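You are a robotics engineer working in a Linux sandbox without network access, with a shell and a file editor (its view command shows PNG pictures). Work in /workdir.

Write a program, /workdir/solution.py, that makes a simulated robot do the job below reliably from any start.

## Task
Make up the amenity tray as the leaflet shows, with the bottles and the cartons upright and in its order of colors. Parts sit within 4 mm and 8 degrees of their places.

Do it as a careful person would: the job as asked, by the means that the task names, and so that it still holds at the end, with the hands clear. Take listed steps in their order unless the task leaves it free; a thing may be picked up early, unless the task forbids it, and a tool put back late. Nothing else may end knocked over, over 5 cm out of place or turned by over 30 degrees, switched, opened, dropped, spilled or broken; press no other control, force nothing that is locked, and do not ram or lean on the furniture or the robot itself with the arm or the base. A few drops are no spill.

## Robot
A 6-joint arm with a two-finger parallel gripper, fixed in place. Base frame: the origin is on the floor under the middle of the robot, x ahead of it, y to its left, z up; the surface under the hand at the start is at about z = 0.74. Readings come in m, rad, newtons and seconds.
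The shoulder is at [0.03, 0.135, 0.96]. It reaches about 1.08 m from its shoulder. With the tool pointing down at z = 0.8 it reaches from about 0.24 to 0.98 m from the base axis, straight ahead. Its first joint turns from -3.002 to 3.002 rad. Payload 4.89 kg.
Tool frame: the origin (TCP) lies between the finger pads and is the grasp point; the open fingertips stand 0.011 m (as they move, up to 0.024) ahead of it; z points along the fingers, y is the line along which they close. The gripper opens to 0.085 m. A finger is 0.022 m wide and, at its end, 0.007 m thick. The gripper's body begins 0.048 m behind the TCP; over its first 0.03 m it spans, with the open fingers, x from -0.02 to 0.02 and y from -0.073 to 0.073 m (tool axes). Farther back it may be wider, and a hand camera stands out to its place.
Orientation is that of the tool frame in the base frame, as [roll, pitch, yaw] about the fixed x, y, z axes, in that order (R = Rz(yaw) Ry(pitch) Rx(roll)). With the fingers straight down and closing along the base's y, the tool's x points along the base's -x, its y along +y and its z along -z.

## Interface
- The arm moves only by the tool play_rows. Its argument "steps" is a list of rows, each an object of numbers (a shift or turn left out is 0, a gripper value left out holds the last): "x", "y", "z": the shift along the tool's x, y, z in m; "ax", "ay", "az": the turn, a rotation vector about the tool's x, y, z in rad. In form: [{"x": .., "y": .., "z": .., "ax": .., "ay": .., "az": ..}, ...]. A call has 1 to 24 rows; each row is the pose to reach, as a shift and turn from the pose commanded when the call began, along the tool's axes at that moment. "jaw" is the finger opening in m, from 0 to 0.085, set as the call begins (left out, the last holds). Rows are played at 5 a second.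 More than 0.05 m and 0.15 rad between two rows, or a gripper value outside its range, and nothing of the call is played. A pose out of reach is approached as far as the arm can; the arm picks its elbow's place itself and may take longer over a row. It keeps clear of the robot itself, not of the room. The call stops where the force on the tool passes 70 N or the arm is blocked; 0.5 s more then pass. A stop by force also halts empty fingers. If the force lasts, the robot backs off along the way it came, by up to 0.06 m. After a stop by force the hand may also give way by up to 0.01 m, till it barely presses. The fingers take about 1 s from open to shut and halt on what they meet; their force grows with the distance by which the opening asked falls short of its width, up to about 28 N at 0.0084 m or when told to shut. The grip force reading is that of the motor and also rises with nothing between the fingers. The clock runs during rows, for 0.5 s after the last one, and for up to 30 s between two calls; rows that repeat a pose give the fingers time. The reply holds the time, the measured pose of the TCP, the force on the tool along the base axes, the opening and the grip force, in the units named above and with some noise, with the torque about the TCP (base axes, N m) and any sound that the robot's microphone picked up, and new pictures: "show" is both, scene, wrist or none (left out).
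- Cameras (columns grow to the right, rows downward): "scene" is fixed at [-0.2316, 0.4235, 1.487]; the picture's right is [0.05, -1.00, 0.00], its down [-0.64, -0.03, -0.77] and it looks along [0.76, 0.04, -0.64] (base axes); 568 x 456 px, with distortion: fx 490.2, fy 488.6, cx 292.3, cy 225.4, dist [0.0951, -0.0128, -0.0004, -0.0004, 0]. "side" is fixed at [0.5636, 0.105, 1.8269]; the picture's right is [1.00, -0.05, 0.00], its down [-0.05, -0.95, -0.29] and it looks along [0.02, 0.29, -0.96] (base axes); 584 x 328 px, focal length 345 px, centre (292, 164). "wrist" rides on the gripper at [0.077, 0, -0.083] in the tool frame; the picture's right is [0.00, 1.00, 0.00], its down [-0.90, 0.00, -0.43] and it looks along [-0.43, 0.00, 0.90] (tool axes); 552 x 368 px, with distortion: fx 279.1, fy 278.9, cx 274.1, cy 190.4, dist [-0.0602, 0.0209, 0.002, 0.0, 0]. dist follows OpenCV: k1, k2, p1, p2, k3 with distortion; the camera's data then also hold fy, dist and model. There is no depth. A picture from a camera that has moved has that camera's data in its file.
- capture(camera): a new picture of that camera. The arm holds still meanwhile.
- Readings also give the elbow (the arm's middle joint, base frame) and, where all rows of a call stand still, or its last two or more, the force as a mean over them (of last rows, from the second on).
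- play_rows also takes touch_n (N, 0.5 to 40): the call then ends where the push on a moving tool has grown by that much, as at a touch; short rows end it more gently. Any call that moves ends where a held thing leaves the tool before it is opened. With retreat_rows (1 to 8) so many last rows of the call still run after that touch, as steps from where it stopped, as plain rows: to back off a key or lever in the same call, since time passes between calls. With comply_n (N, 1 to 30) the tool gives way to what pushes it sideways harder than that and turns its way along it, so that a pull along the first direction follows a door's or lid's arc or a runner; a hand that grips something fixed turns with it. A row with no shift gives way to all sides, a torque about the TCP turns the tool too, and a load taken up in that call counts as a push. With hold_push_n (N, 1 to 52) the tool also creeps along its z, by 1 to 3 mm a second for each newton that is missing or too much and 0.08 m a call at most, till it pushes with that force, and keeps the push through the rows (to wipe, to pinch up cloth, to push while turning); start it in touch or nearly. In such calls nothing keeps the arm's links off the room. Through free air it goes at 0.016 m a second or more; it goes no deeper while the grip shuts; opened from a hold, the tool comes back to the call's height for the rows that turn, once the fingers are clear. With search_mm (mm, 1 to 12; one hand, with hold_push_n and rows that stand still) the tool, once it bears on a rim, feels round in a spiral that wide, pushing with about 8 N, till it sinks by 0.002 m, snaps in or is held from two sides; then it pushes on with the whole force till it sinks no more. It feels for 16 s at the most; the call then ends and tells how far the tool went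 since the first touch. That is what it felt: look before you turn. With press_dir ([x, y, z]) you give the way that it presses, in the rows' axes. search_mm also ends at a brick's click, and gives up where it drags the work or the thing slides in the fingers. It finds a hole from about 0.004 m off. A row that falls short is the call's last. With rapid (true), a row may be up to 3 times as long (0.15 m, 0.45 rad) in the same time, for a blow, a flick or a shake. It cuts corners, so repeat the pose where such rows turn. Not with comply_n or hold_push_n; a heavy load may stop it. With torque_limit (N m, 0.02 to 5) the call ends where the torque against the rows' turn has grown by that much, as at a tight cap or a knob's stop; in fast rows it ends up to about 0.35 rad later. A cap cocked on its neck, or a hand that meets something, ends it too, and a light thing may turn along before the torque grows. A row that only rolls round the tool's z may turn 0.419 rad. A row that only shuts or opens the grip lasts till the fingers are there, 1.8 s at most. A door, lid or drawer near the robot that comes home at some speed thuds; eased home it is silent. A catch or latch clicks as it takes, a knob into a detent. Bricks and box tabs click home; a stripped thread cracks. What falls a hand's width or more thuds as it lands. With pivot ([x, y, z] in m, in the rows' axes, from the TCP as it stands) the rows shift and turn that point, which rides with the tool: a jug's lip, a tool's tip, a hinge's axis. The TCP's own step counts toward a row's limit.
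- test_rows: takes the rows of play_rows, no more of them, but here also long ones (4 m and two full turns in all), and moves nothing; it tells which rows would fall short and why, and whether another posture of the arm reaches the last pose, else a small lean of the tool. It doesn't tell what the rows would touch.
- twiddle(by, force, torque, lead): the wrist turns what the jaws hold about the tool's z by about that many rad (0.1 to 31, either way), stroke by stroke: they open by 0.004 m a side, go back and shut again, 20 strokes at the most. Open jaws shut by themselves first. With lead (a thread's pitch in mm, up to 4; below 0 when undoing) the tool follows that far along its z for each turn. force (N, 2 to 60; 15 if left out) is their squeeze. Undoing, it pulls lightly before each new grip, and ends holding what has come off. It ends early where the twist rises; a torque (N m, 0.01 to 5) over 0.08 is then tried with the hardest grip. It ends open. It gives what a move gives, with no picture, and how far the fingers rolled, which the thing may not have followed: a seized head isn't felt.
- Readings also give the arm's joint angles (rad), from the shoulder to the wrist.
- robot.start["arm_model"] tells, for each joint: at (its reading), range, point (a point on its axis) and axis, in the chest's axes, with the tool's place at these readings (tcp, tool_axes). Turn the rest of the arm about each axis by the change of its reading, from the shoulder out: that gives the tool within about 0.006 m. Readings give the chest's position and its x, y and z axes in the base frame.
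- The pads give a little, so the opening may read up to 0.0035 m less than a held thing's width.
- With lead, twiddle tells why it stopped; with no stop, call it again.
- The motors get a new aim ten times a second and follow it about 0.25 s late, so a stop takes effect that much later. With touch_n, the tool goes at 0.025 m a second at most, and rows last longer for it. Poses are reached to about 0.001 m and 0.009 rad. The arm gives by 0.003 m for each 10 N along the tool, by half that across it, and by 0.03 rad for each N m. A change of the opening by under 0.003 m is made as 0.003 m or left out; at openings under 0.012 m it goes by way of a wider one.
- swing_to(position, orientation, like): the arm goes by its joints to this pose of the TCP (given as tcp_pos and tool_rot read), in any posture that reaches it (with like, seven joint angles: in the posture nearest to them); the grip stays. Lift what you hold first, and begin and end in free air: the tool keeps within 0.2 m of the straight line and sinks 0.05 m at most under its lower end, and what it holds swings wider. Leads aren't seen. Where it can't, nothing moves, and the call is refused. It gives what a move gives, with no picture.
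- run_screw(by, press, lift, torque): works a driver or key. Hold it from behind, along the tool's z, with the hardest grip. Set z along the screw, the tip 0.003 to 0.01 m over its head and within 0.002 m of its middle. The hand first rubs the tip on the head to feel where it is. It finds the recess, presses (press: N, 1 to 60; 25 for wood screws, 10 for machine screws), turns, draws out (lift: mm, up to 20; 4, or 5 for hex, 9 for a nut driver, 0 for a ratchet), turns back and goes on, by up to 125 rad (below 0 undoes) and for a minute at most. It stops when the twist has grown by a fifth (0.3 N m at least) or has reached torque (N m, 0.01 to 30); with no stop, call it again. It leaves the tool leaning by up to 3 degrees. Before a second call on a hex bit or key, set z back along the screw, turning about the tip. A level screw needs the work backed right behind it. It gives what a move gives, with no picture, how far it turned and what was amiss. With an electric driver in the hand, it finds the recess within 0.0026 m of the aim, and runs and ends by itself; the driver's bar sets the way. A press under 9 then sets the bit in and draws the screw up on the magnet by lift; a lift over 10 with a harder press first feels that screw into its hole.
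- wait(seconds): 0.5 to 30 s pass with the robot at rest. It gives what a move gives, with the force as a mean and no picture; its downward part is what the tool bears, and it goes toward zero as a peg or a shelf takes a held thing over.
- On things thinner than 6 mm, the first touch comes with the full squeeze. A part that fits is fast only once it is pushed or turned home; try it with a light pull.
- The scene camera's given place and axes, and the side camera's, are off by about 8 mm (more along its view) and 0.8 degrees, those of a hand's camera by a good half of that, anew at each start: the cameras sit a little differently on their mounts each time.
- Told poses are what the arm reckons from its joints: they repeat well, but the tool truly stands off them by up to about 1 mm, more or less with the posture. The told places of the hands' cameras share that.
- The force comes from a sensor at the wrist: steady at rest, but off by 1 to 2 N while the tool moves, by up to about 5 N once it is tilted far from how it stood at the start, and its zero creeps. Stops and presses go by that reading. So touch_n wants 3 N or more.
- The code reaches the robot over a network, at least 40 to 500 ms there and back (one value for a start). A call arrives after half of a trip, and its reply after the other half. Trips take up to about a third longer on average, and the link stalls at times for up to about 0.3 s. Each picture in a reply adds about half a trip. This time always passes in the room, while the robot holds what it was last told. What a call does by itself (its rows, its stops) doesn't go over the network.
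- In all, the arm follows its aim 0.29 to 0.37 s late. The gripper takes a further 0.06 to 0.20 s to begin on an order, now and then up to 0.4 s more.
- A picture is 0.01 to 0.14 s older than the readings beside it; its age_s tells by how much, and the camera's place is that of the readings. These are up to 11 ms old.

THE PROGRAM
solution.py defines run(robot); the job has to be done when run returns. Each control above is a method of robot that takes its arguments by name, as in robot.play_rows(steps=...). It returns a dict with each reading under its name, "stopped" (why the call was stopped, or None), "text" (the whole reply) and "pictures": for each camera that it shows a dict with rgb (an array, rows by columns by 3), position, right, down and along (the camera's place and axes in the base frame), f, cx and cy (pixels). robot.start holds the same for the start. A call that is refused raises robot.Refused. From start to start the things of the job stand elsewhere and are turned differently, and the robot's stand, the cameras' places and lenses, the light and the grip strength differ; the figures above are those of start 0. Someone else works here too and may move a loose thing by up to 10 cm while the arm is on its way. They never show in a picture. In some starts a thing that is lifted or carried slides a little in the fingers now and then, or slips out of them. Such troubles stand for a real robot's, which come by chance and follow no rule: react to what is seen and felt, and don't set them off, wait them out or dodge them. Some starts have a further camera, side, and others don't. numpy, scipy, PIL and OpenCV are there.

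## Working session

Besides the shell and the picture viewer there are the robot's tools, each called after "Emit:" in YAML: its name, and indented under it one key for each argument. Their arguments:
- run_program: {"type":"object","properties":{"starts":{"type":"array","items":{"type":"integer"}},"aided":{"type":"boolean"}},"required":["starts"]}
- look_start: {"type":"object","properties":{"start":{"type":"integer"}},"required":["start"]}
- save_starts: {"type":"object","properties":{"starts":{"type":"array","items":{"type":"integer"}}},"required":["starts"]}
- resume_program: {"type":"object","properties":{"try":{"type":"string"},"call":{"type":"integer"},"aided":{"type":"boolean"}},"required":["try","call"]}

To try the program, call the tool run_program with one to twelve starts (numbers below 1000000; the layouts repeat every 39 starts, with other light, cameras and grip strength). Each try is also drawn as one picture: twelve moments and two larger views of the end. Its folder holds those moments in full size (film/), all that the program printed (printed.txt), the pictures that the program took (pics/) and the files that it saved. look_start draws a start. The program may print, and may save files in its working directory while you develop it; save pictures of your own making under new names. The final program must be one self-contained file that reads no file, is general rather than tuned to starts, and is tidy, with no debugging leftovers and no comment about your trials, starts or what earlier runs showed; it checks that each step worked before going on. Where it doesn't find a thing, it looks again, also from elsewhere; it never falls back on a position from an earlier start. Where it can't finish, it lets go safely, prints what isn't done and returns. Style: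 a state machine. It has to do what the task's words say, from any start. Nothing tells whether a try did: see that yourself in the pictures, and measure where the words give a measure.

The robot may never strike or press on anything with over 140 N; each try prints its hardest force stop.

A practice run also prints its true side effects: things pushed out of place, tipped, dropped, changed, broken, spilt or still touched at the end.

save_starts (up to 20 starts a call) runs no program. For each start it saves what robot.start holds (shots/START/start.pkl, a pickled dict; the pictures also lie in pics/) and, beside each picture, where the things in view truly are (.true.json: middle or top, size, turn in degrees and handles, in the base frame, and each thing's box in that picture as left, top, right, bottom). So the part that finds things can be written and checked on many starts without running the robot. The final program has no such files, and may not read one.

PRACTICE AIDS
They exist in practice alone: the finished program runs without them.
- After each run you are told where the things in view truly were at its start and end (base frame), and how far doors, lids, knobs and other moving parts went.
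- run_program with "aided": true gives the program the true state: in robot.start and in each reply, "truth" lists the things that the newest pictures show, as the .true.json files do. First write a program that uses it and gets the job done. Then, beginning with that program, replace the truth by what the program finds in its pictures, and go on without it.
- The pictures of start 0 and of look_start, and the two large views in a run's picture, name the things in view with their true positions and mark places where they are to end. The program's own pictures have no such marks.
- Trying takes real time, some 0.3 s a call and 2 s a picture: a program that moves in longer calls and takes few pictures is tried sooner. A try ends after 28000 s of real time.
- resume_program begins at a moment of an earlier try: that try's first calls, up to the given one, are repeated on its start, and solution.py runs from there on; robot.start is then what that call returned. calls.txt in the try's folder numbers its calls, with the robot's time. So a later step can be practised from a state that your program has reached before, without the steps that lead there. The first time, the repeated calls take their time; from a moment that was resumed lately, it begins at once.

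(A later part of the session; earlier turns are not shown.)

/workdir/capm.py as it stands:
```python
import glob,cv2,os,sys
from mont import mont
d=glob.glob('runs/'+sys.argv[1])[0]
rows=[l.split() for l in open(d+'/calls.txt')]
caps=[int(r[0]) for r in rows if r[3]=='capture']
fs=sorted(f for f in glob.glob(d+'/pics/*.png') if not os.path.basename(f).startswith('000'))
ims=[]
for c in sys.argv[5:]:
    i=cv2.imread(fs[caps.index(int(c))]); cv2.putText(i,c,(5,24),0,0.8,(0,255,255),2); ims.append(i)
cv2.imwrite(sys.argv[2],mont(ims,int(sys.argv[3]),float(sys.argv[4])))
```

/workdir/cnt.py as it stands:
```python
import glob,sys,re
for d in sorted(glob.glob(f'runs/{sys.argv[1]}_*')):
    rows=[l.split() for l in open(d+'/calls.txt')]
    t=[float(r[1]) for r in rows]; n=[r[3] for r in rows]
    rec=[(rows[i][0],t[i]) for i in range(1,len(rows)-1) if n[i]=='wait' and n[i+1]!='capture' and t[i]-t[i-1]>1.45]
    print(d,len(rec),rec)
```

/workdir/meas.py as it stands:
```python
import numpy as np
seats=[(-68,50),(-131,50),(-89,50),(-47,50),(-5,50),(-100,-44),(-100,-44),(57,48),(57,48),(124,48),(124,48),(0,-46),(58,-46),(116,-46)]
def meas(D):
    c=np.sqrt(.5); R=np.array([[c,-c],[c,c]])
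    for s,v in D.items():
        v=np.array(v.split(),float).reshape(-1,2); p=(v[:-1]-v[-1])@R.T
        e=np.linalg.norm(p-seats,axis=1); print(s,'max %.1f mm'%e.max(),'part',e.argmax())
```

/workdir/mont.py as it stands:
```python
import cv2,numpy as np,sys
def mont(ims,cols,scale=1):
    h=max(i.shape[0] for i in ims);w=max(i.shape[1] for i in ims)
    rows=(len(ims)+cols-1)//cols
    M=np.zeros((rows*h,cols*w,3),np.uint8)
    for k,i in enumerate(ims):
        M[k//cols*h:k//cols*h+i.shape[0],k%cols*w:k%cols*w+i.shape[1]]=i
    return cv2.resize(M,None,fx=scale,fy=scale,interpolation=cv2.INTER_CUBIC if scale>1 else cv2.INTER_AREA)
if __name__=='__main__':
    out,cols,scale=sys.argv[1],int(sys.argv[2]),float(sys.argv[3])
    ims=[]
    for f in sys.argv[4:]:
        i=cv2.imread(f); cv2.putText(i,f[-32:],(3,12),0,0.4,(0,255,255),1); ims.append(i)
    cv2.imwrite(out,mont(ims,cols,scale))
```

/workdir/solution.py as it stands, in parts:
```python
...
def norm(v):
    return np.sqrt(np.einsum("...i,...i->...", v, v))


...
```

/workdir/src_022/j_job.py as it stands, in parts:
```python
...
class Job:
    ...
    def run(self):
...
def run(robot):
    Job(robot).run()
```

View /workdir/v/a.png

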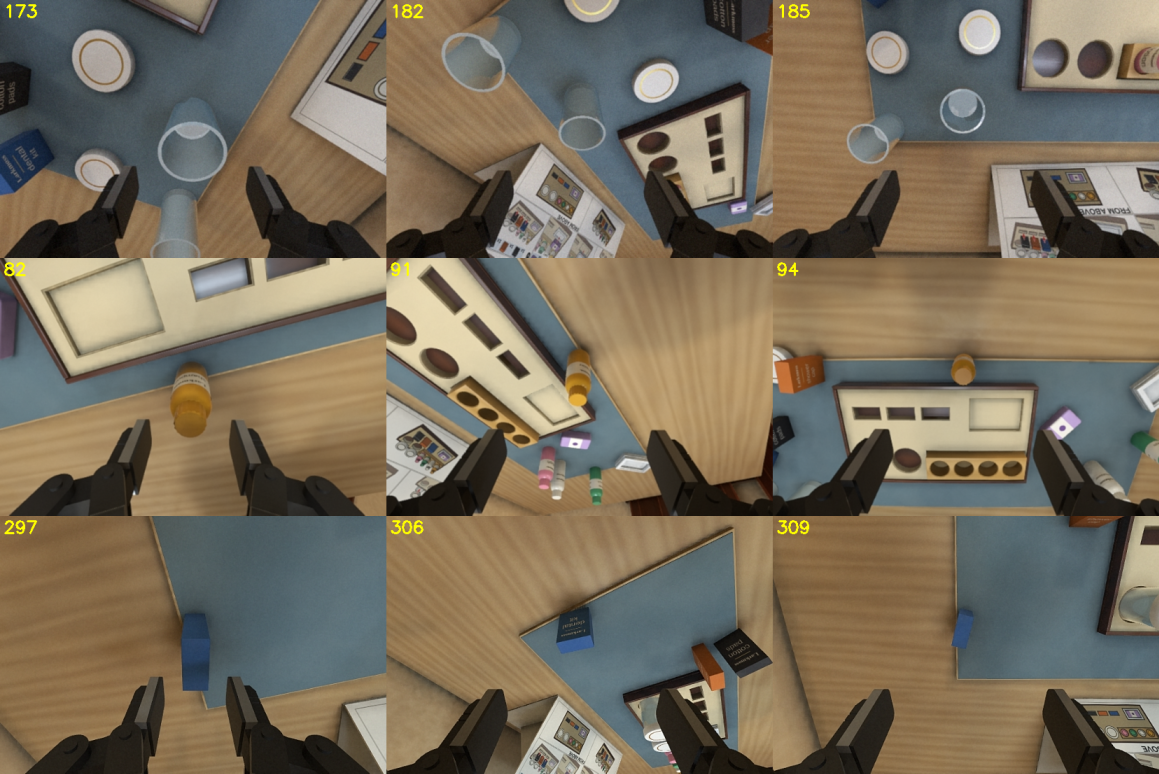

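Emit:
run_program:
  starts: [1000,1003,1008,1009,1014,1017,1020,1024,1026,1028,1030,1032]

```text
start 1000: the program ran to its end; ended at 761 s after 388 calls; force stops 0; side effects: none; picture: runs/023_start1000/film.png
truly, at the start (base frame, m): bamboo bottle stand middle [0.372, 0.733, 0.766], turned -45.0 degrees; guest shampoo bottle middle [0.341, 0.614, 0.794], turned -27.0 degrees; guest conditioner bottle middle [0.246, 0.76, 0.794], turned -133.0 degrees; guest body wash bottle middle [0.283, 0.646, 0.794], turned 71.0 degrees; guest lotion bottle middle [0.294, 0.433, 0.794], turned 56.0 degrees; soap saucer middle [0.162, 0.6, 0.759], turned 3.0 degrees; wrapped soap middle [0.266, 0.528, 0.761], turned -45.0 degrees; frosted rinsing glass middle [0.76, 0.357, 0.79], turned -18.0 degrees; glass cover middle [0.681, 0.319, 0.756], turned 46.0 degrees; frosted rinsing glass middle [0.848, 0.315, 0.79], turned -149.0 degrees; glass cover middle [0.797, 0.166, 0.754], turned 90.0 degrees; dental kit carton middle [0.723, 0.131, 0.783], turned -22.0 degrees; shower cap carton middle [0.614, 0.256, 0.783], turned -59.0 degrees; cotton pad carton middle [0.691, 0.243, 0.783], turned -120.0 degrees; amenity tray middle [0.481, 0.432, 0.762], turned -45.0 degrees
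truly, at the end (base frame, m): bamboo bottle stand middle [0.468, 0.515, 0.772], turned -45.0 degrees; guest shampoo bottle middle [0.423, 0.559, 0.806], turned -128.0 degrees; guest conditioner bottle middle [0.453, 0.53, 0.806], turned 158.0 degrees; guest body wash bottle middle [0.482, 0.5, 0.806], turned 45.0 degrees; guest lotion bottle middle [0.512, 0.47, 0.806], turned -101.0 degrees; soap saucer middle [0.379, 0.471, 0.772], turned -45.0 degrees; wrapped soap middle [0.379, 0.472, 0.784], turned -45.0 degrees; frosted rinsing glass middle [0.555, 0.425, 0.796], turned 78.0 degrees; glass cover middle [0.555, 0.425, 0.831], turned 102.0 degrees; frosted rinsing glass middle [0.602, 0.378, 0.796], turned 45.0 degrees; glass cover middle [0.601, 0.378, 0.831], turned 89.0 degrees; dental kit carton middle [0.448, 0.4, 0.789], turned -45.0 degrees; shower cap carton middle [0.489, 0.358, 0.789], turned 135.0 degrees; cotton pad carton middle [0.53, 0.317, 0.789], turned 135.0 degrees; amenity tray middle [0.481, 0.432, 0.762], turned -45.0 degrees; amenity board middle [0.498, 0.449, 0.745], turned -45.0 degrees
The tray is made up as the leaflet shows.

start 1003: the program ran to its end; ended at 713 s after 369 calls; force stops 0; side effects: none; picture: runs/023_start1003/film.png
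truly, at the start (base frame, m): bamboo bottle stand middle [0.395, 0.777, 0.766], turned 50.0 degrees; guest shampoo bottle middle [0.316, 0.562, 0.794], turned -176.0 degrees; guest conditioner bottle middle [0.283, 0.687, 0.794], turned -167.0 degrees; guest body wash bottle middle [0.185, 0.692, 0.794], turned -167.0 degrees; guest lotion bottle middle [0.245, 0.545, 0.794], turned -78.0 degrees; soap saucer middle [0.117, 0.615, 0.759], turned -148.0 degrees; wrapped soap middle [0.263, 0.461, 0.761], turned 140.0 degrees; frosted rinsing glass middle [0.766, 0.328, 0.79], turned 35.0 degrees; glass cover middle [0.668, 0.294, 0.756], turned -45.0 degrees; frosted rinsing glass middle [0.887, 0.317, 0.785], turned -58.0 degrees; glass cover middle [0.739, 0.223, 0.756], turned -45.0 degrees; dental kit carton middle [0.799, 0.242, 0.783], turned -47.0 degrees; shower cap carton middle [0.641, 0.21, 0.783], turned -86.0 degrees; cotton pad carton middle [0.6, 0.156, 0.783], turned -59.0 degrees; amenity tray middle [0.481, 0.432, 0.762], turned -45.0 degrees; amenity board middle [0.498, 0.449, 0.745], turned -45.0 degrees
truly, at the end (base frame, m): bamboo bottle stand middle [0.468, 0.515, 0.772], turned 135.0 degrees; guest shampoo bottle middle [0.423, 0.558, 0.806], turned 85.0 degrees; guest conditioner bottle middle [0.453, 0.53, 0.806], turned -113.0 degrees; guest body wash bottle middle [0.483, 0.499, 0.806], turned 134.0 degrees; guest lotion bottle middle [0.512, 0.47, 0.806], turned 19.0 degrees; soap saucer middle [0.378, 0.471, 0.772], turned 135.0 degrees; wrapped soap middle [0.379, 0.471, 0.784], turned 135.0 degrees; frosted rinsing glass middle [0.555, 0.425, 0.796], turned -64.0 degrees; glass cover middle [0.555, 0.426, 0.831], turned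 8.0 degrees; frosted rinsing glass middle [0.602, 0.377, 0.796], turned 53.0 degrees; glass cover middle [0.602, 0.377, 0.831], turned -120.0 degrees; dental kit carton middle [0.449, 0.4, 0.789], turned -45.0 degrees; shower cap carton middle [0.489, 0.358, 0.789], turned 135.0 degrees; cotton pad carton middle [0.53, 0.316, 0.789], turned -45.0 degrees; amenity tray middle [0.481, 0.432, 0.762], turned -45.0 degrees; amenity board middle [0.498, 0.449, 0.745], turned -45.0 degrees
The tray is made up as the leaflet shows.

start 1008: the program ran to its end; ended at 832 s after 396 calls; force stops 0; side effects: none; picture: runs/023_start1008/film.png
truly, at the start (base frame, m): bamboo bottle stand middle [0.421, 0.761, 0.766], turned -51.0 degrees; guest shampoo bottle middle [0.374, 0.624, 0.794], turned 152.0 degrees; guest conditioner bottle middle [0.316, 0.647, 0.794], turned -154.0 degrees; guest body wash bottle middle [0.262, 0.694, 0.794], turned 149.0 degrees; guest lotion bottle middle [0.412, 0.384, 0.794], turned 179.0 degrees; soap saucer middle [0.223, 0.595, 0.759], turned 115.0 degrees; wrapped soap middle [0.306, 0.534, 0.761], turned 29.0 degrees; frosted rinsing glass middle [0.81, 0.346, 0.79], turned -67.0 degrees; glass cover middle [0.739, 0.293, 0.756], turned -45.0 degrees; frosted rinsing glass middle [0.94, 0.268, 0.79], turned -147.0 degrees; glass cover middle [0.839, 0.182, 0.756], turned -104.0 degrees; dental kit carton middle [0.764, 0.209, 0.783], turned 48.0 degrees; shower cap carton middle [0.651, 0.152, 0.783], turned 66.0 degrees; cotton pad carton middle [0.706, 0.228, 0.783], turned -120.0 degrees; amenity tray middle [0.552, 0.431, 0.762], turned -45.0 degrees; amenity board middle [0.569, 0.449, 0.745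], turned -45.0 degrees
truly, at the end (base frame, m): bamboo bottle stand middle [0.539, 0.515, 0.772], turned -45.0 degrees; guest shampoo bottle middle [0.494, 0.56, 0.806], turned -158.0 degrees; guest conditioner bottle middle [0.524, 0.529, 0.806], turned -168.0 degrees; guest body wash bottle middle [0.554, 0.5, 0.806], turned -102.0 degrees; guest lotion bottle middle [0.584, 0.47, 0.806], turned 46.0 degrees; soap saucer middle [0.45, 0.471, 0.772], turned 136.0 degrees; wrapped soap middle [0.45, 0.47, 0.784], turned 135.0 degrees; frosted rinsing glass middle [0.625, 0.425, 0.796], turned -108.0 degrees; glass cover middle [0.625, 0.424, 0.831], turned 165.0 degrees; frosted rinsing glass middle [0.673, 0.377, 0.796], turned 133.0 degrees; glass cover middle [0.673, 0.377, 0.831], turned -139.0 degrees; dental kit carton middle [0.518, 0.399, 0.789], turned -45.0 degrees; shower cap carton middle [0.56, 0.358, 0.789], turned -45.0 degrees; cotton pad carton middle [0.601, 0.316, 0.789], turned 135.0 degrees; amenity tray middle [0.552, 0.431, 0.762], turned -45.0 degrees; amenity board middle [0.569, 0.449, 0.745], turned -45.0 degrees
The tray is made up as the leaflet shows.

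start 1009: the program ran to its end; ended at 805 s after 385 calls; force stops 0; side effects: none; picture: runs/023_start1009/film.png
truly, at the start (base frame, m): bamboo bottle stand middle [0.354, 0.967, 0.766], turned 63.0 degrees; guest shampoo bottle middle [0.3, 0.717, 0.794], turned -80.0 degrees; guest conditioner bottle middle [0.31, 0.837, 0.794], turned 127.0 degrees; guest body wash bottle middle [0.222, 0.876, 0.794], turned 48.0 degrees; guest lotion bottle middle [0.411, 0.856, 0.794], turned 94.0 degrees; soap saucer middle [0.135, 0.75, 0.759], turned 82.0 degrees; wrapped soap middle [0.24, 0.663, 0.761], turned 47.0 degrees; frosted rinsing glass middle [0.568, 0.31, 0.79], turned -55.0 degrees; glass cover middle [0.668, 0.435, 0.756], turned -45.0 degrees; frosted rinsing glass middle [0.764, 0.384, 0.79], turned -144.0 degrees; glass cover middle [0.823, 0.334, 0.754], turned 135.0 degrees; dental kit carton middle [0.75, 0.206, 0.75], turned 17.0 degrees; shower cap carton middle [0.602, 0.389, 0.783], turned 130.0 degrees; cotton pad carton middle [0.648, 0.333, 0.783], turned 71.0 degrees
truly, at the end (base frame, m): bamboo bottle stand middle [0.467, 0.656, 0.772], turned 135.0 degrees; guest shampoo bottle middle [0.422, 0.701, 0.806], turned 62.0 degrees; guest conditioner bottle middle [0.452, 0.671, 0.806], turned -83.0 degrees; guest body wash bottle middle [0.482, 0.641, 0.806], turned 158.0 degrees; guest lotion bottle middle [0.511, 0.612, 0.806], turned -175.0 degrees; soap saucer middle [0.378, 0.613, 0.772], turned -45.0 degrees; wrapped soap middle [0.378, 0.613, 0.784], turned 136.0 degrees; frosted rinsing glass middle [0.555, 0.567, 0.796], turned -90.0 degrees; glass cover middle [0.555, 0.567, 0.831], turned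 15.0 degrees; frosted rinsing glass middle [0.602, 0.519, 0.796], turned -29.0 degrees; glass cover middle [0.602, 0.519, 0.831], turned 148.0 degrees; dental kit carton middle [0.449, 0.54, 0.789], turned 135.0 degrees; shower cap carton middle [0.489, 0.499, 0.789], turned 136.0 degrees; cotton pad carton middle [0.53, 0.459, 0.789], turned -45.0 degrees; amenity tray middle [0.481, 0.573, 0.762], turned -45.0 degrees; amenity board middle [0.498, 0.591, 0.745], turned -45.0 degrees
The tray is made up as the leaflet shows.

start 1014: the program ran to its end; ended at 1014 s after 466 calls; force stops 0; side effects: none; picture: runs/023_start1014/film.png
truly, at the start (base frame, m): bamboo bottle stand middle [0.478, 0.698, 0.766], turned -45.0 degrees; guest shampoo bottle middle [0.44, 0.654, 0.794], turned 147.0 degrees; guest conditioner bottle middle [0.314, 0.782, 0.756], turned -133.0 degrees; guest body wash bottle middle [0.279, 0.75, 0.756], turned 45.0 degrees; guest lotion bottle middle [0.361, 0.483, 0.794], turned 54.0 degrees; soap saucer middle [0.233, 0.51, 0.755], turned -128.0 degrees; wrapped soap middle [0.397, 0.567, 0.761], turned -122.0 degrees; frosted rinsing glass middle [0.841, 0.326, 0.79], turned -45.0 degrees; glass cover middle [0.753, 0.237, 0.756], turned -170.0 degrees; frosted rinsing glass middle [0.945, 0.222, 0.79], turned -66.0 degrees; glass cover middle [0.858, 0.189, 0.756], turned 122.0 degrees; dental kit carton middle [0.804, 0.145, 0.783], turned -77.0 degrees; shower cap carton middle [0.688, 0.165, 0.783], turned -134.0 degrees; cotton pad carton middle [0.742, 0.142, 0.783], turned -45.0 degrees; amenity tray middle [0.587, 0.396, 0.762], turned -45.0 degrees; amenity board middle [0.604, 0.414, 0.745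], turned -45.0 degrees
truly, at the end (base frame, m): bamboo bottle stand middle [0.573, 0.48, 0.772], turned 135.0 degrees; guest shampoo bottle middle [0.529, 0.525, 0.806], turned -124.0 degrees; guest conditioner bottle middle [0.558, 0.495, 0.806], turned -139.0 degrees; guest body wash bottle middle [0.588, 0.466, 0.806], turned 152.0 degrees; guest lotion bottle middle [0.618, 0.436, 0.806], turned -101.0 degrees; soap saucer middle [0.486, 0.435, 0.772], turned -45.0 degrees; wrapped soap middle [0.486, 0.435, 0.784], turned -45.0 degrees; frosted rinsing glass middle [0.661, 0.39, 0.796], turned -157.0 degrees; glass cover middle [0.661, 0.39, 0.831], turned 75.0 degrees; frosted rinsing glass middle [0.708, 0.343, 0.796], turned -146.0 degrees; glass cover middle [0.708, 0.343, 0.831], turned -118.0 degrees; dental kit carton middle [0.554, 0.364, 0.789], turned -45.0 degrees; shower cap carton middle [0.596, 0.323, 0.789], turned -45.0 degrees; cotton pad carton middle [0.636, 0.282, 0.789], turned -45.0 degrees; amenity tray middle [0.587, 0.396, 0.762], turned -45.0 degrees; amenity board middle [0.604, 0.414, 0.745], turned -45.0 degrees
The tray is made up as the leaflet shows.

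start 1017: the program ran to its end; ended at 858 s after 437 calls; force stops 0; side effects: none; picture: runs/023_start1017/film.png
truly, at the start (base frame, m): bamboo bottle stand middle [0.443, 0.663, 0.766], turned -45.0 degrees; guest shampoo bottle middle [0.363, 0.569, 0.794], turned -41.0 degrees; guest conditioner bottle middle [0.271, 0.729, 0.756], turned -137.0 degrees; guest body wash bottle middle [0.394, 0.626, 0.794], turned 12.0 degrees; guest lotion bottle middle [0.436, 0.583, 0.794], turned -161.0 degrees; soap saucer middle [0.235, 0.557, 0.759], turned -98.0 degrees; wrapped soap middle [0.337, 0.457, 0.761], turned -45.0 degrees; frosted rinsing glass middle [0.816, 0.307, 0.79], turned 156.0 degrees; glass cover middle [0.754, 0.208, 0.756], turned -31.0 degrees; frosted rinsing glass middle [0.959, 0.317, 0.766], turned 134.0 degrees; glass cover middle [0.797, 0.107, 0.756], turned 73.0 degrees; dental kit carton middle [0.76, 0.053, 0.783], turned -45.0 degrees; shower cap carton middle [0.602, 0.128, 0.783], turned -41.0 degrees; cotton pad carton middle [0.67, 0.128, 0.783], turned -64.0 degrees; amenity tray middle [0.552, 0.361, 0.762], turned -45.0 degrees; amenity board middle [0.569, 0.378, 0.745], turned -45.0 degrees
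truly, at the end (base frame, m): bamboo bottle stand middle [0.539, 0.444, 0.772], turned 135.0 degrees; guest shampoo bottle middle [0.495, 0.489, 0.806], turned 25.0 degrees; guest conditioner bottle middle [0.524, 0.459, 0.806], turned -56.0 degrees; guest body wash bottle middle [0.554, 0.429, 0.806], turned -159.0 degrees; guest lotion bottle middle [0.584, 0.4, 0.806], turned 109.0 degrees; soap saucer middle [0.45, 0.4, 0.772], turned -45.0 degrees; wrapped soap middle [0.45, 0.401, 0.784], turned 135.0 degrees; frosted rinsing glass middle [0.626, 0.354, 0.796], turned 27.0 degrees; glass cover middle [0.626, 0.355, 0.831], turned -115.0 degrees; frosted rinsing glass middle [0.672, 0.306, 0.796], turned -137.0 degrees; glass cover middle [0.673, 0.306, 0.831], turned -8.0 degrees; dental kit carton middle [0.518, 0.328, 0.789], turned 135.0 degrees; shower cap carton middle [0.56, 0.287, 0.789], turned 135.0 degrees; cotton pad carton middle [0.601, 0.245, 0.789], turned -45.0 degrees; amenity tray middle [0.552, 0.361, 0.762], turned -45.0 degrees; amenity board middle [0.569, 0.378, 0.745], turned -45.0 degrees
The tray is made up as the leaflet shows.

start 1020: the program ran to its end; ended at 796 s after 409 calls; force stops 0; side effects: none; picture: runs/023_start1020/film.png
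truly, at the start (base frame, m): bamboo bottle stand middle [0.429, 0.822, 0.765], turned 148.0 degrees; guest shampoo bottle middle [0.349, 0.648, 0.794], turned 102.0 degrees; guest conditioner bottle middle [0.327, 0.795, 0.794], turned -140.0 degrees; guest body wash bottle middle [0.238, 0.715, 0.794], turned 164.0 degrees; guest lotion bottle middle [0.374, 0.701, 0.794], turned 67.0 degrees; soap saucer middle [0.192, 0.602, 0.759], turned 24.0 degrees; wrapped soap middle [0.308, 0.581, 0.761], turned 20.0 degrees; frosted rinsing glass middle [0.776, 0.366, 0.79], turned 28.0 degrees; glass cover middle [0.73, 0.292, 0.756], turned -30.0 degrees; frosted rinsing glass middle [0.89, 0.33, 0.79], turned -16.0 degrees; glass cover middle [0.805, 0.243, 0.756], turned 57.0 degrees; dental kit carton middle [0.761, 0.154, 0.783], turned -148.0 degrees; shower cap carton middle [0.537, 0.26, 0.783], turned 162.0 degrees; cotton pad carton middle [0.661, 0.227, 0.783], turned 172.0 degrees
truly, at the end (base frame, m): bamboo bottle stand middle [0.503, 0.55, 0.772], turned 135.0 degrees; guest shampoo bottle middle [0.458, 0.594, 0.806], turned -178.0 degrees; guest conditioner bottle middle [0.488, 0.565, 0.806], turned 160.0 degrees; guest body wash bottle middle [0.517, 0.534, 0.806], turned -163.0 degrees; guest lotion bottle middle [0.547, 0.506, 0.806], turned 125.0 degrees; soap saucer middle [0.415, 0.506, 0.772], turned 135.0 degrees; wrapped soap middle [0.415, 0.505, 0.784], turned 135.0 degrees; frosted rinsing glass middle [0.59, 0.461, 0.796], turned -138.0 degrees; glass cover middle [0.591, 0.461, 0.831], turned 90.0 degrees; frosted rinsing glass middle [0.637, 0.412, 0.796], turned -38.0 degrees; glass cover middle [0.638, 0.412, 0.831], turned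 72.0 degrees; dental kit carton middle [0.483, 0.435, 0.789], turned 135.0 degrees; shower cap carton middle [0.524, 0.393, 0.789], turned -45.0 degrees; cotton pad carton middle [0.565, 0.352, 0.789], turned 134.0 degrees; amenity tray middle [0.516, 0.467, 0.762], turned -45.0 degrees; amenity board middle [0.534, 0.484, 0.745], turned -45.0 degrees
The tray is made up as the leaflet shows.

start 1024: the program ran to its end; ended at 871 s after 403 calls; force stops 0; side effects: none; picture: runs/023_start1024/film.png
truly, at the start (base frame, m): bamboo bottle stand middle [0.328, 0.836, 0.766], turned -64.0 degrees; guest shampoo bottle middle [0.394, 0.73, 0.794], turned 37.0 degrees; guest conditioner bottle middle [0.238, 0.677, 0.794], turned -98.0 degrees; guest body wash bottle middle [0.181, 0.75, 0.794], turned -3.0 degrees; guest lotion bottle middle [0.333, 0.671, 0.794], turned 1.0 degrees; soap saucer middle [0.067, 0.604, 0.755], turned -81.0 degrees; wrapped soap middle [0.207, 0.534, 0.761], turned -131.0 degrees; frosted rinsing glass middle [0.73, 0.421, 0.79], turned -75.0 degrees; glass cover middle [0.645, 0.342, 0.756], turned 32.0 degrees; frosted rinsing glass middle [0.856, 0.346, 0.785], turned 97.0 degrees; glass cover middle [0.676, 0.184, 0.756], turned -132.0 degrees; dental kit carton middle [0.826, 0.214, 0.75], turned -150.0 degrees; shower cap carton middle [0.532, 0.197, 0.783], turned 8.0 degrees; cotton pad carton middle [0.6, 0.213, 0.783], turned -45.0 degrees; amenity tray middle [0.445, 0.467, 0.762], turned -45.0 degrees; amenity board middle [0.463, 0.485, 0.745], turned -45.0 degrees
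truly, at the end (base frame, m): bamboo bottle stand middle [0.433, 0.55, 0.772], turned -45.0 degrees; guest shampoo bottle middle [0.387, 0.594, 0.806], turned -95.0 degrees; guest conditioner bottle middle [0.418, 0.564, 0.806], turned 38.0 degrees; guest body wash bottle middle [0.447, 0.536, 0.806], turned 161.0 degrees; guest lotion bottle middle [0.477, 0.506, 0.806], turned -162.0 degrees; soap saucer middle [0.344, 0.506, 0.772], turned 135.0 degrees; wrapped soap middle [0.344, 0.506, 0.784], turned 135.0 degrees; frosted rinsing glass middle [0.519, 0.46, 0.796], turned -45.0 degrees; glass cover middle [0.52, 0.46, 0.831], turned -119.0 degrees; frosted rinsing glass middle [0.567, 0.412, 0.796], turned 6.0 degrees; glass cover middle [0.566, 0.411, 0.831], turned 178.0 degrees; dental kit carton middle [0.413, 0.434, 0.789], turned 135.0 degrees; shower cap carton middle [0.454, 0.394, 0.789], turned 135.0 degrees; cotton pad carton middle [0.494, 0.352, 0.789], turned -45.0 degrees; amenity tray middle [0.445, 0.467, 0.762], turned -45.0 degrees; amenity board middle [0.463, 0.485, 0.745], turned -45.0 degrees
The tray is made up as the leaflet shows.

start 1026: the program ran to its end; ended at 876 s after 420 calls; force stops 0; side effects: none; picture: runs/023_start1026/film.png
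truly, at the start (base frame, m): bamboo bottle stand middle [0.747, 0.43, 0.766], turned 158.0 degrees; guest shampoo bottle middle [0.59, 0.3, 0.794], turned -90.0 degrees; guest conditioner bottle middle [0.623, 0.365, 0.794], turned -66.0 degrees; guest body wash bottle middle [0.582, 0.459, 0.794], turned 60.0 degrees; guest lotion bottle middle [0.66, 0.3, 0.794], turned -90.0 degrees; soap saucer middle [0.499, 0.443, 0.759], turned 5.0 degrees; wrapped soap middle [0.499, 0.317, 0.761], turned -53.0 degrees; frosted rinsing glass middle [0.725, -0.165, 0.79], turned -90.0 degrees; glass cover middle [0.609, -0.171, 0.756], turned -15.0 degrees; frosted rinsing glass middle [0.738, -0.24, 0.79], turned 90.0 degrees; glass cover middle [0.515, -0.333, 0.756], turned 146.0 degrees; dental kit carton middle [0.679, -0.325, 0.783], turned -15.0 degrees; shower cap carton middle [0.525, -0.148, 0.783], turned -90.0 degrees; cotton pad carton middle [0.525, -0.224, 0.783], turned -90.0 degrees; amenity tray middle [0.595, 0.065, 0.762], turned -90.0 degrees; amenity board middle [0.62, 0.065, 0.745], turned -90.0 degrees
truly, at the end (base frame, m): bamboo bottle stand middle [0.645, 0.133, 0.772], turned 90.0 degrees; guest shampoo bottle middle [0.645, 0.195, 0.806], turned 122.0 degrees; guest conditioner bottle middle [0.646, 0.154, 0.806], turned -81.0 degrees; guest body wash bottle middle [0.646, 0.112, 0.806], turned -126.0 degrees; guest lotion bottle middle [0.645, 0.069, 0.806], turned 169.0 degrees; soap saucer middle [0.551, 0.164, 0.772], turned 90.0 degrees; wrapped soap middle [0.551, 0.165, 0.784], turned 90.0 degrees; frosted rinsing glass middle [0.643, 0.008, 0.796], turned 88.0 degrees; glass cover middle [0.643, 0.008, 0.831], turned 75.0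 degrees; frosted rinsing glass middle [0.643, -0.06, 0.796], turned -51.0 degrees; glass cover middle [0.643, -0.06, 0.831], turned -49.0 degrees; dental kit carton middle [0.549, 0.064, 0.789], turned 90.0 degrees; shower cap carton middle [0.549, 0.007, 0.789], turned 90.0 degrees; cotton pad carton middle [0.549, -0.052, 0.789], turned -90.0 degrees; amenity tray middle [0.595, 0.065, 0.762], turned -90.0 degrees; amenity board middle [0.62, 0.065, 0.745], turned -90.0 degrees
The tray is made up as the leaflet shows.

start 1028: the program ran to its end; ended at 727 s after 372 calls; force stops 0; side effects: none; picture: runs/023_start1028/film.png
truly, at the start (base frame, m): bamboo bottle stand middle [0.732, 0.255, 0.766], turned -90.0 degrees; guest shampoo bottle middle [0.566, 0.213, 0.794], turned 128.0 degrees; guest conditioner bottle middle [0.661, 0.257, 0.794], turned 54.0 degrees; guest body wash bottle middle [0.596, 0.268, 0.794], turned 6.0 degrees; guest lotion bottle middle [0.66, 0.2, 0.794], turned -90.0 degrees; soap saucer middle [0.448, 0.335, 0.757], turned 67.0 degrees; wrapped soap middle [0.475, 0.197, 0.761], turned 151.0 degrees; frosted rinsing glass middle [0.762, -0.274, 0.79], turned -179.0 degrees; glass cover middle [0.663, -0.29, 0.756], turned -156.0 degrees; frosted rinsing glass middle [0.756, -0.378, 0.79], turned 56.0 degrees; glass cover middle [0.589, -0.426, 0.756], turned -114.0 degrees; dental kit carton middle [0.67, -0.384, 0.783], turned 6.0 degrees; shower cap carton middle [0.495, -0.277, 0.783], turned 6.0 degrees; cotton pad carton middle [0.58, -0.259, 0.783], turned 160.0 degrees; amenity tray middle [0.595, -0.035, 0.762], turned -90.0 degrees; amenity board middle [0.62, -0.035, 0.745], turned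 -90.0 degrees
truly, at the end (base frame, m): bamboo bottle stand middle [0.644, 0.032, 0.772], turned -90.0 degrees; guest shampoo bottle middle [0.644, 0.096, 0.806], turned -10.0 degrees; guest conditioner bottle middle [0.644, 0.053, 0.806], turned -168.0 degrees; guest body wash bottle middle [0.644, 0.012, 0.806], turned -112.0 degrees; guest lotion bottle middle [0.644, -0.03, 0.806], turned -78.0 degrees; soap saucer middle [0.55, 0.064, 0.772], turned 90.0 degrees; wrapped soap middle [0.55, 0.064, 0.784], turned 90.0 degrees; frosted rinsing glass middle [0.643, -0.092, 0.796], turned -14.0 degrees; glass cover middle [0.643, -0.092, 0.831], turned -177.0 degrees; frosted rinsing glass middle [0.643, -0.158, 0.796], turned 11.0 degrees; glass cover middle [0.643, -0.158, 0.831], turned 175.0 degrees; dental kit carton middle [0.548, -0.035, 0.789], turned -90.0 degrees; shower cap carton middle [0.549, -0.092, 0.789], turned -90.0 degrees; cotton pad carton middle [0.548, -0.15, 0.789], turned -90.0 degrees; amenity tray middle [0.595, -0.035, 0.762], turned -90.0 degrees; amenity board middle [0.62, -0.035, 0.745], turned -90.0 degrees
The tray is made up as the leaflet shows.

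start 1030: the program ran to its end; ended at 831 s after 398 calls; force stops 0; side effects: none; picture: runs/023_start1030/film.png
truly, at the start (base frame, m): bamboo bottle stand middle [0.443, 0.733, 0.766], turned -45.0 degrees; guest shampoo bottle middle [0.36, 0.632, 0.794], turned -110.0 degrees; guest conditioner bottle middle [0.319, 0.729, 0.794], turned -88.0 degrees; guest body wash bottle middle [0.126, 0.666, 0.756], turned 47.0 degrees; guest lotion bottle middle [0.415, 0.668, 0.794], turned -15.0 degrees; soap saucer middle [0.272, 0.609, 0.759], turned -30.0 degrees; wrapped soap middle [0.314, 0.514, 0.761], turned -114.0 degrees; frosted rinsing glass middle [0.806, 0.361, 0.79], turned -45.0 degrees; glass cover middle [0.739, 0.294, 0.756], turned -45.0 degrees; frosted rinsing glass middle [0.865, 0.318, 0.79], turned 43.0 degrees; glass cover middle [0.858, 0.193, 0.756], turned 109.0 degrees; dental kit carton middle [0.76, 0.124, 0.783], turned -45.0 degrees; shower cap carton middle [0.498, 0.299, 0.783], turned -30.0 degrees; cotton pad carton middle [0.696, 0.18, 0.783], turned 89.0 degrees; amenity tray middle [0.551, 0.432, 0.762], turned -45.0 degrees; amenity board middle [0.569, 0.449, 0.745], turned -45.0 degrees
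truly, at the end (base frame, m): bamboo bottle stand middle [0.538, 0.515, 0.772], turned -45.0 degrees; guest shampoo bottle middle [0.493, 0.56, 0.806], turned 82.0 degrees; guest conditioner bottle middle [0.523, 0.53, 0.806], turned -118.0 degrees; guest body wash bottle middle [0.553, 0.5, 0.806], turned 123.0 degrees; guest lotion bottle middle [0.582, 0.471, 0.806], turned 90.0 degrees; soap saucer middle [0.449, 0.471, 0.772], turned -45.0 degrees; wrapped soap middle [0.449, 0.471, 0.784], turned -45.0 degrees; frosted rinsing glass middle [0.625, 0.425, 0.796], turned 156.0 degrees; glass cover middle [0.626, 0.425, 0.831], turned 156.0 degrees; frosted rinsing glass middle [0.673, 0.378, 0.796], turned -82.0 degrees; glass cover middle [0.673, 0.378, 0.831], turned 97.0 degrees; dental kit carton middle [0.518, 0.399, 0.789], turned 135.0 degrees; shower cap carton middle [0.56, 0.358, 0.789], turned -46.0 degrees; cotton pad carton middle [0.601, 0.317, 0.789], turned -45.0 degrees; amenity tray middle [0.551, 0.432, 0.762], turned -45.0 degrees; amenity board middle [0.569, 0.449, 0.745], turned -45.0 degrees
The tray is made up as the leaflet shows.

start 1032: the program ran to its end; ended at 1014 s after 492 calls; force stops 0; side effects: none; picture: runs/023_start1032/film.png
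truly, at the start (base frame, m): bamboo bottle stand middle [0.372, 0.733, 0.766], turned -45.0 degrees; guest shampoo bottle middle [0.35, 0.669, 0.794], turned -100.0 degrees; guest conditioner bottle middle [0.404, 0.867, 0.756], turned 134.0 degrees; guest body wash bottle middle [0.188, 0.797, 0.756], turned 45.0 degrees; guest lotion bottle middle [0.28, 0.64, 0.794], turned 84.0 degrees; soap saucer middle [0.154, 0.598, 0.759], turned 105.0 degrees; wrapped soap middle [0.249, 0.542, 0.761], turned 103.0 degrees; frosted rinsing glass middle [0.761, 0.323, 0.79], turned 111.0 degrees; glass cover middle [0.644, 0.264, 0.756], turned 97.0 degrees; frosted rinsing glass middle [0.857, 0.276, 0.79], turned -174.0 degrees; glass cover middle [0.792, 0.212, 0.756], turned 131.0 degrees; dental kit carton middle [0.696, 0.088, 0.783], turned -13.0 degrees; shower cap carton middle [0.559, 0.191, 0.783], turned -140.0 degrees; cotton pad carton middle [0.59, 0.15, 0.783], turned 44.0 degrees; amenity tray middle [0.481, 0.432, 0.762], turned -45.0 degrees; amenity board middle [0.498, 0.449, 0.745], turned -45.0 degrees
truly, at the end (base frame, m): bamboo bottle stand middle [0.467, 0.516, 0.772], turned -45.0 degrees; guest shampoo bottle middle [0.423, 0.56, 0.806], turned 60.0 degrees; guest conditioner bottle middle [0.452, 0.531, 0.806], turned -124.0 degrees; guest body wash bottle middle [0.483, 0.501, 0.806], turned -38.0 degrees; guest lotion bottle middle [0.512, 0.471, 0.806], turned -168.0 degrees; soap saucer middle [0.378, 0.471, 0.772], turned -45.0 degrees; wrapped soap middle [0.378, 0.472, 0.784], turned 136.0 degrees; frosted rinsing glass middle [0.555, 0.425, 0.796], turned -35.0 degrees; glass cover middle [0.554, 0.425, 0.831], turned -7.0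 degrees; frosted rinsing glass middle [0.603, 0.378, 0.796], turned -60.0 degrees; glass cover middle [0.603, 0.378, 0.831], turned -100.0 degrees; dental kit carton middle [0.448, 0.399, 0.789], turned 135.0 degrees; shower cap carton middle [0.489, 0.358, 0.789], turned -45.0 degrees; cotton pad carton middle [0.53, 0.317, 0.789], turned 135.0 degrees; amenity tray middle [0.481, 0.432, 0.762], turned -45.0 degrees; amenity board middle [0.498, 0.449, 0.745], turned -45.0 degrees
The tray is made up as the leaflet shows.
```

```bash
cd /workdir && python cnt.py 023; python - <<'E'
import numpy as np
from meas import seats
D={
1000:(-45,"468 515 423 559 453 530 482 500 512 470 379 471 379 472 555 425 555 425 602 378 601 378 448 400 489 358 530 317 481 432"),
1003:(-45,"468 515 423 558 453 530 483 499 512 470 378 471 379 471 555 425 555 426 602 377 602 377 449 400 489 358 530 316 481 432"),
1008:(-45,"539 515 494 560 524 529 554 500 584 470 450 471 450 470 625 425 625 424 673 377 673 377 518 399 560 358 601 316 552 431"),
1009:(-45,"467 656 422 701 452 671 482 641 511 612 378 613 378 613 555 567 555 567 602 519 602 519 449 540 489 499 530 459 481 573"),
1014:(-45,"573 480 529 525 558 495 588 466 618 436 486 435 486 435 661 390 661 390 708 343 708 343 554 364 596 323 636 282 587 396"),
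1017:(-45,"539 444 495 489 524 459 554 429 584 400 450 400 450 401 626 354 626 355 672 306 673 306 518 328 560 287 601 245 552 361"),
1020:(-45,"503 550 458 594 488 565 517 534 547 506 415 506 415 505 590 461 591 461 637 412 638 412 483 435 524 393 565 352 516 467"),
1024:(-45,"433 550 387 594 418 564 447 536 477 506 344 506 344 506 519 460 520 460 567 412 566 411 413 434 454 394 494 352 445 467"),
1026:(-90,"645 133 645 195 646 154 646 112 645 69 551 164 551 165 643 8 643 8 643 -60 643 -60 549 64 549 7 549 -52 595 65"),
1028:(-90,"644 32 644 96 644 53 644 12 644 -30 550 64 550 64 643 -92 643 -92 643 -158 643 -158 548 -35 549 -92 548 -150 595 -35"),
1030:(-45,"538 515 493 560 523 530 553 500 582 471 449 471 449 471 625 425 626 425 673 378 673 378 518 399 560 358 601 317 551 432"),
1032:(-45,"467 516 423 560 452 531 483 501 512 471 378 471 378 472 555 425 554 425 603 378 603 378 448 399 489 358 530 317 481 432"),
}
for s,(a,v) in D.items():
    a=np.radians(-a);R=np.array([[np.cos(a),-np.sin(a)],[np.sin(a),np.cos(a)]])
    v=np.array(v.split(),float).reshape(-1,2); p=(v[:-1]-v[-1])@R.T
    e=np.linalg.norm(p-seats,axis=1); print(s,'max %.1f mm'%e.max(),'part',e.argmax())
E
cmp solution.py runs/023_start1000/solution.py && cmp solution.py runs/022_start215/solution.py && echo same
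grep -nE "open\(|imwrite|pickle|truth|savez|np\.load|print\(|import " solution.py; grep -niE "#.*(start [0-9]|run [0-9]|trial|earlier|debug)" solution.py; python -m pyflakes solution.py 2>&1 | head
```

```text
runs/023_start1000 0 []
runs/023_start1003 0 []
runs/023_start1008 1 [('60', 131.6)]
runs/023_start1009 0 []
runs/023_start1014 1 [('196', 457.9)]
runs/023_start1017 1 [('260', 527.8)]
runs/023_start1020 0 []
runs/023_start1024 0 []
runs/023_start1026 1 [('284', 605.6)]
runs/023_start1028 0 []
runs/023_start1030 0 []
runs/023_start1032 2 [('246', 523.1), ('291', 615.9)]
1000 max 1.6 mm part 10
1003 max 2.1 mm part 1
1008 max 1.6 mm part 11
1009 max 1.8 mm part 4
1014 max 1.8 mm part 3
1017 max 2.1 mm part 9
1020 max 1.9 mm part 3
1024 max 2.3 mm part 10
1026 max 1.0 mm part 2
1028 max 1.4 mm part 13
1030 max 1.0 mm part 8
1032 max 1.6 mm part 2
same
1:import contextlib
2:import functools
3:import itertools
5:import cv2
6:import numpy as np
7:from scipy import linalg, ndimage
8:from scipy.optimize import linear_sum_assignment
9:from scipy.spatial.transform import Rotation
1870:            print("Not done: the tray or its leaflet could not be made out.")
1872:            print("Not done, as these are not in their places: " + ", ".join(missing) + ".")
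1874:            print("The tray is made up as the leaflet shows.")
python3.13: No module named pyflakes
```

View /workdir/runs/023_start1032/film.png

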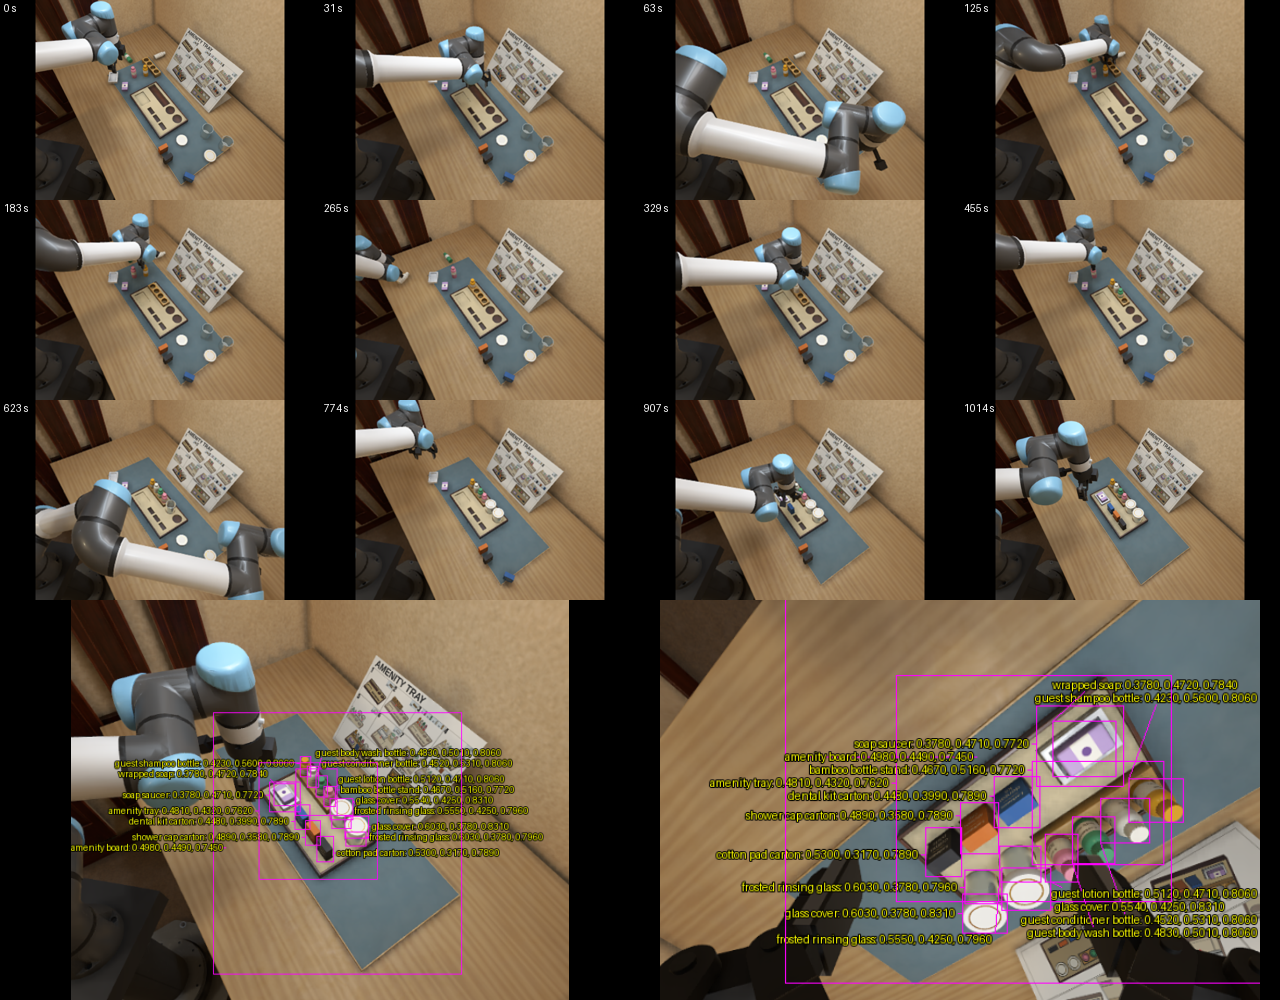

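```bash
cd /workdir && python - <<'E'
import subprocess,cv2,numpy as np
ims=[]
for s,c in ((1008,60),(1014,196),(1017,260),(1026,284),(1032,246),(1032,291)):
    rows=[l.split() for l in open(f'runs/023_start{s}/calls.txt')]
    caps=[int(r[0]) for r in rows if r[3]=='capture']
    b=[k for k in caps if k<c][-1]; a=[k for k in caps if k>c][:2]
    print(s,c,[(r[0],r[1],r[3]) for r in rows if b<=int(r[0])<=c])
    subprocess.run(['python','capm.py',f'023*{s}','v/t.png','3','0.55',*map(str,[b]+a)])
    ims.append(cv2.imread('v/t.png'))
cv2.imwrite('v/a.png',np.vstack(ims))
E
```

```text
1008 60 [('56', '121.6', 'capture'), ('57', '124.8', 'play_rows'), ('58', '127.4', 'play_rows'), ('59', '129.4', 'play_rows'), ('60', '131.6', 'wait')]
1014 196 [('191', '444.9', 'capture'), ('192', '448.2', 'play_rows'), ('193', '450.1', 'play_rows'), ('194', '452.0', 'play_rows'), ('195', '455.7', 'play_rows'), ('196', '457.9', 'wait')]
1017 260 [('256', '519.2', 'capture'), ('257', '522.3', 'play_rows'), ('258', '524.0', 'play_rows'), ('259', '525.7', 'play_rows'), ('260', '527.8', 'wait')]
1026 284 [('279', '594.0', 'capture'), ('280', '597.2', 'play_rows'), ('281', '599.8', 'play_rows'), ('282', '601.6', 'play_rows'), ('283', '603.2', 'play_rows'), ('284', '605.6', 'wait')]
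1032 246 [('241', '511.7', 'capture'), ('242', '514.8', 'play_rows'), ('243', '517.2', 'play_rows'), ('244', '519.1', 'play_rows'), ('245', '520.8', 'play_rows'), ('246', '523.1', 'wait')]
1032 291 [('287', '606.4', 'capture'), ('288', '609.6', 'play_rows'), ('289', '611.9', 'play_rows'), ('290', '613.6', 'play_rows'), ('291', '615.9', 'wait')]
```

View /workdir/v/a.png

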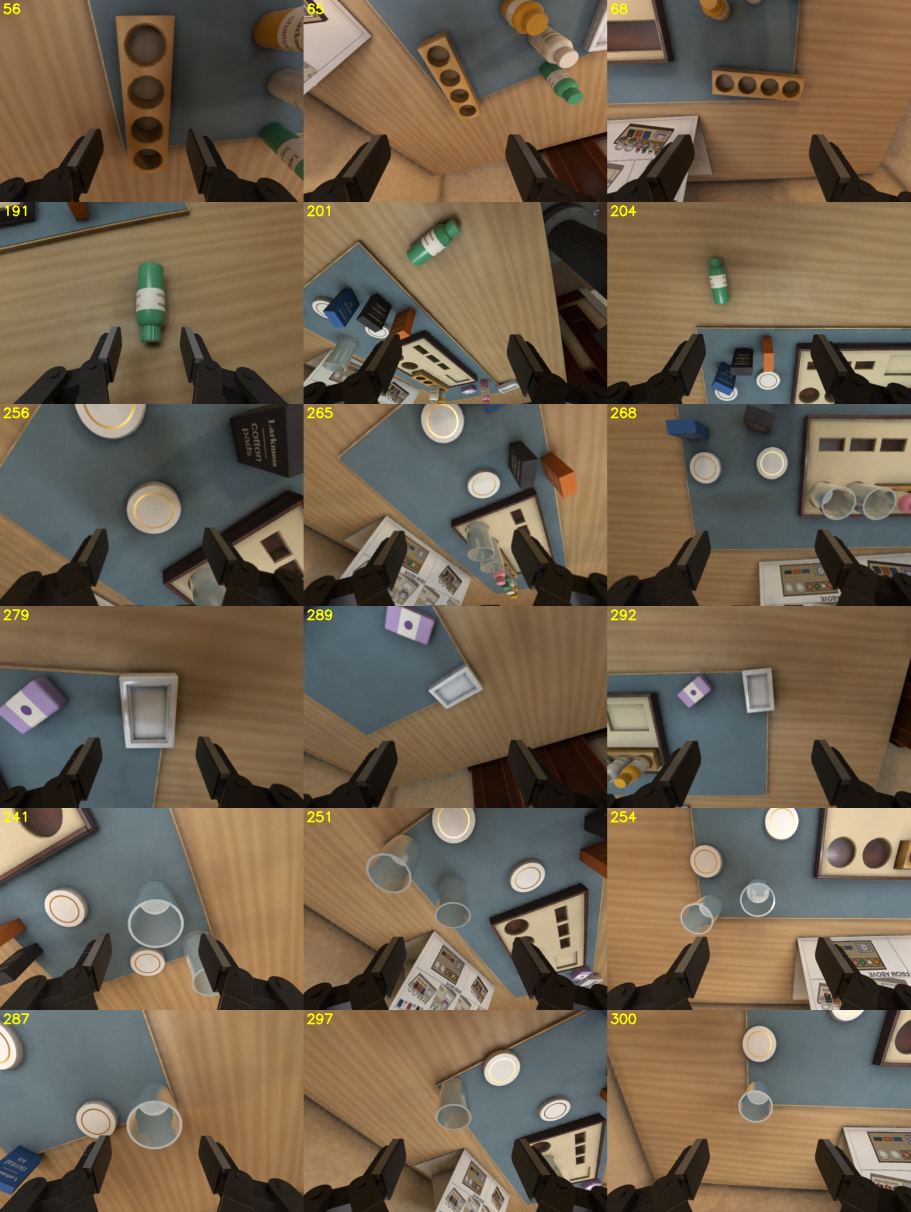

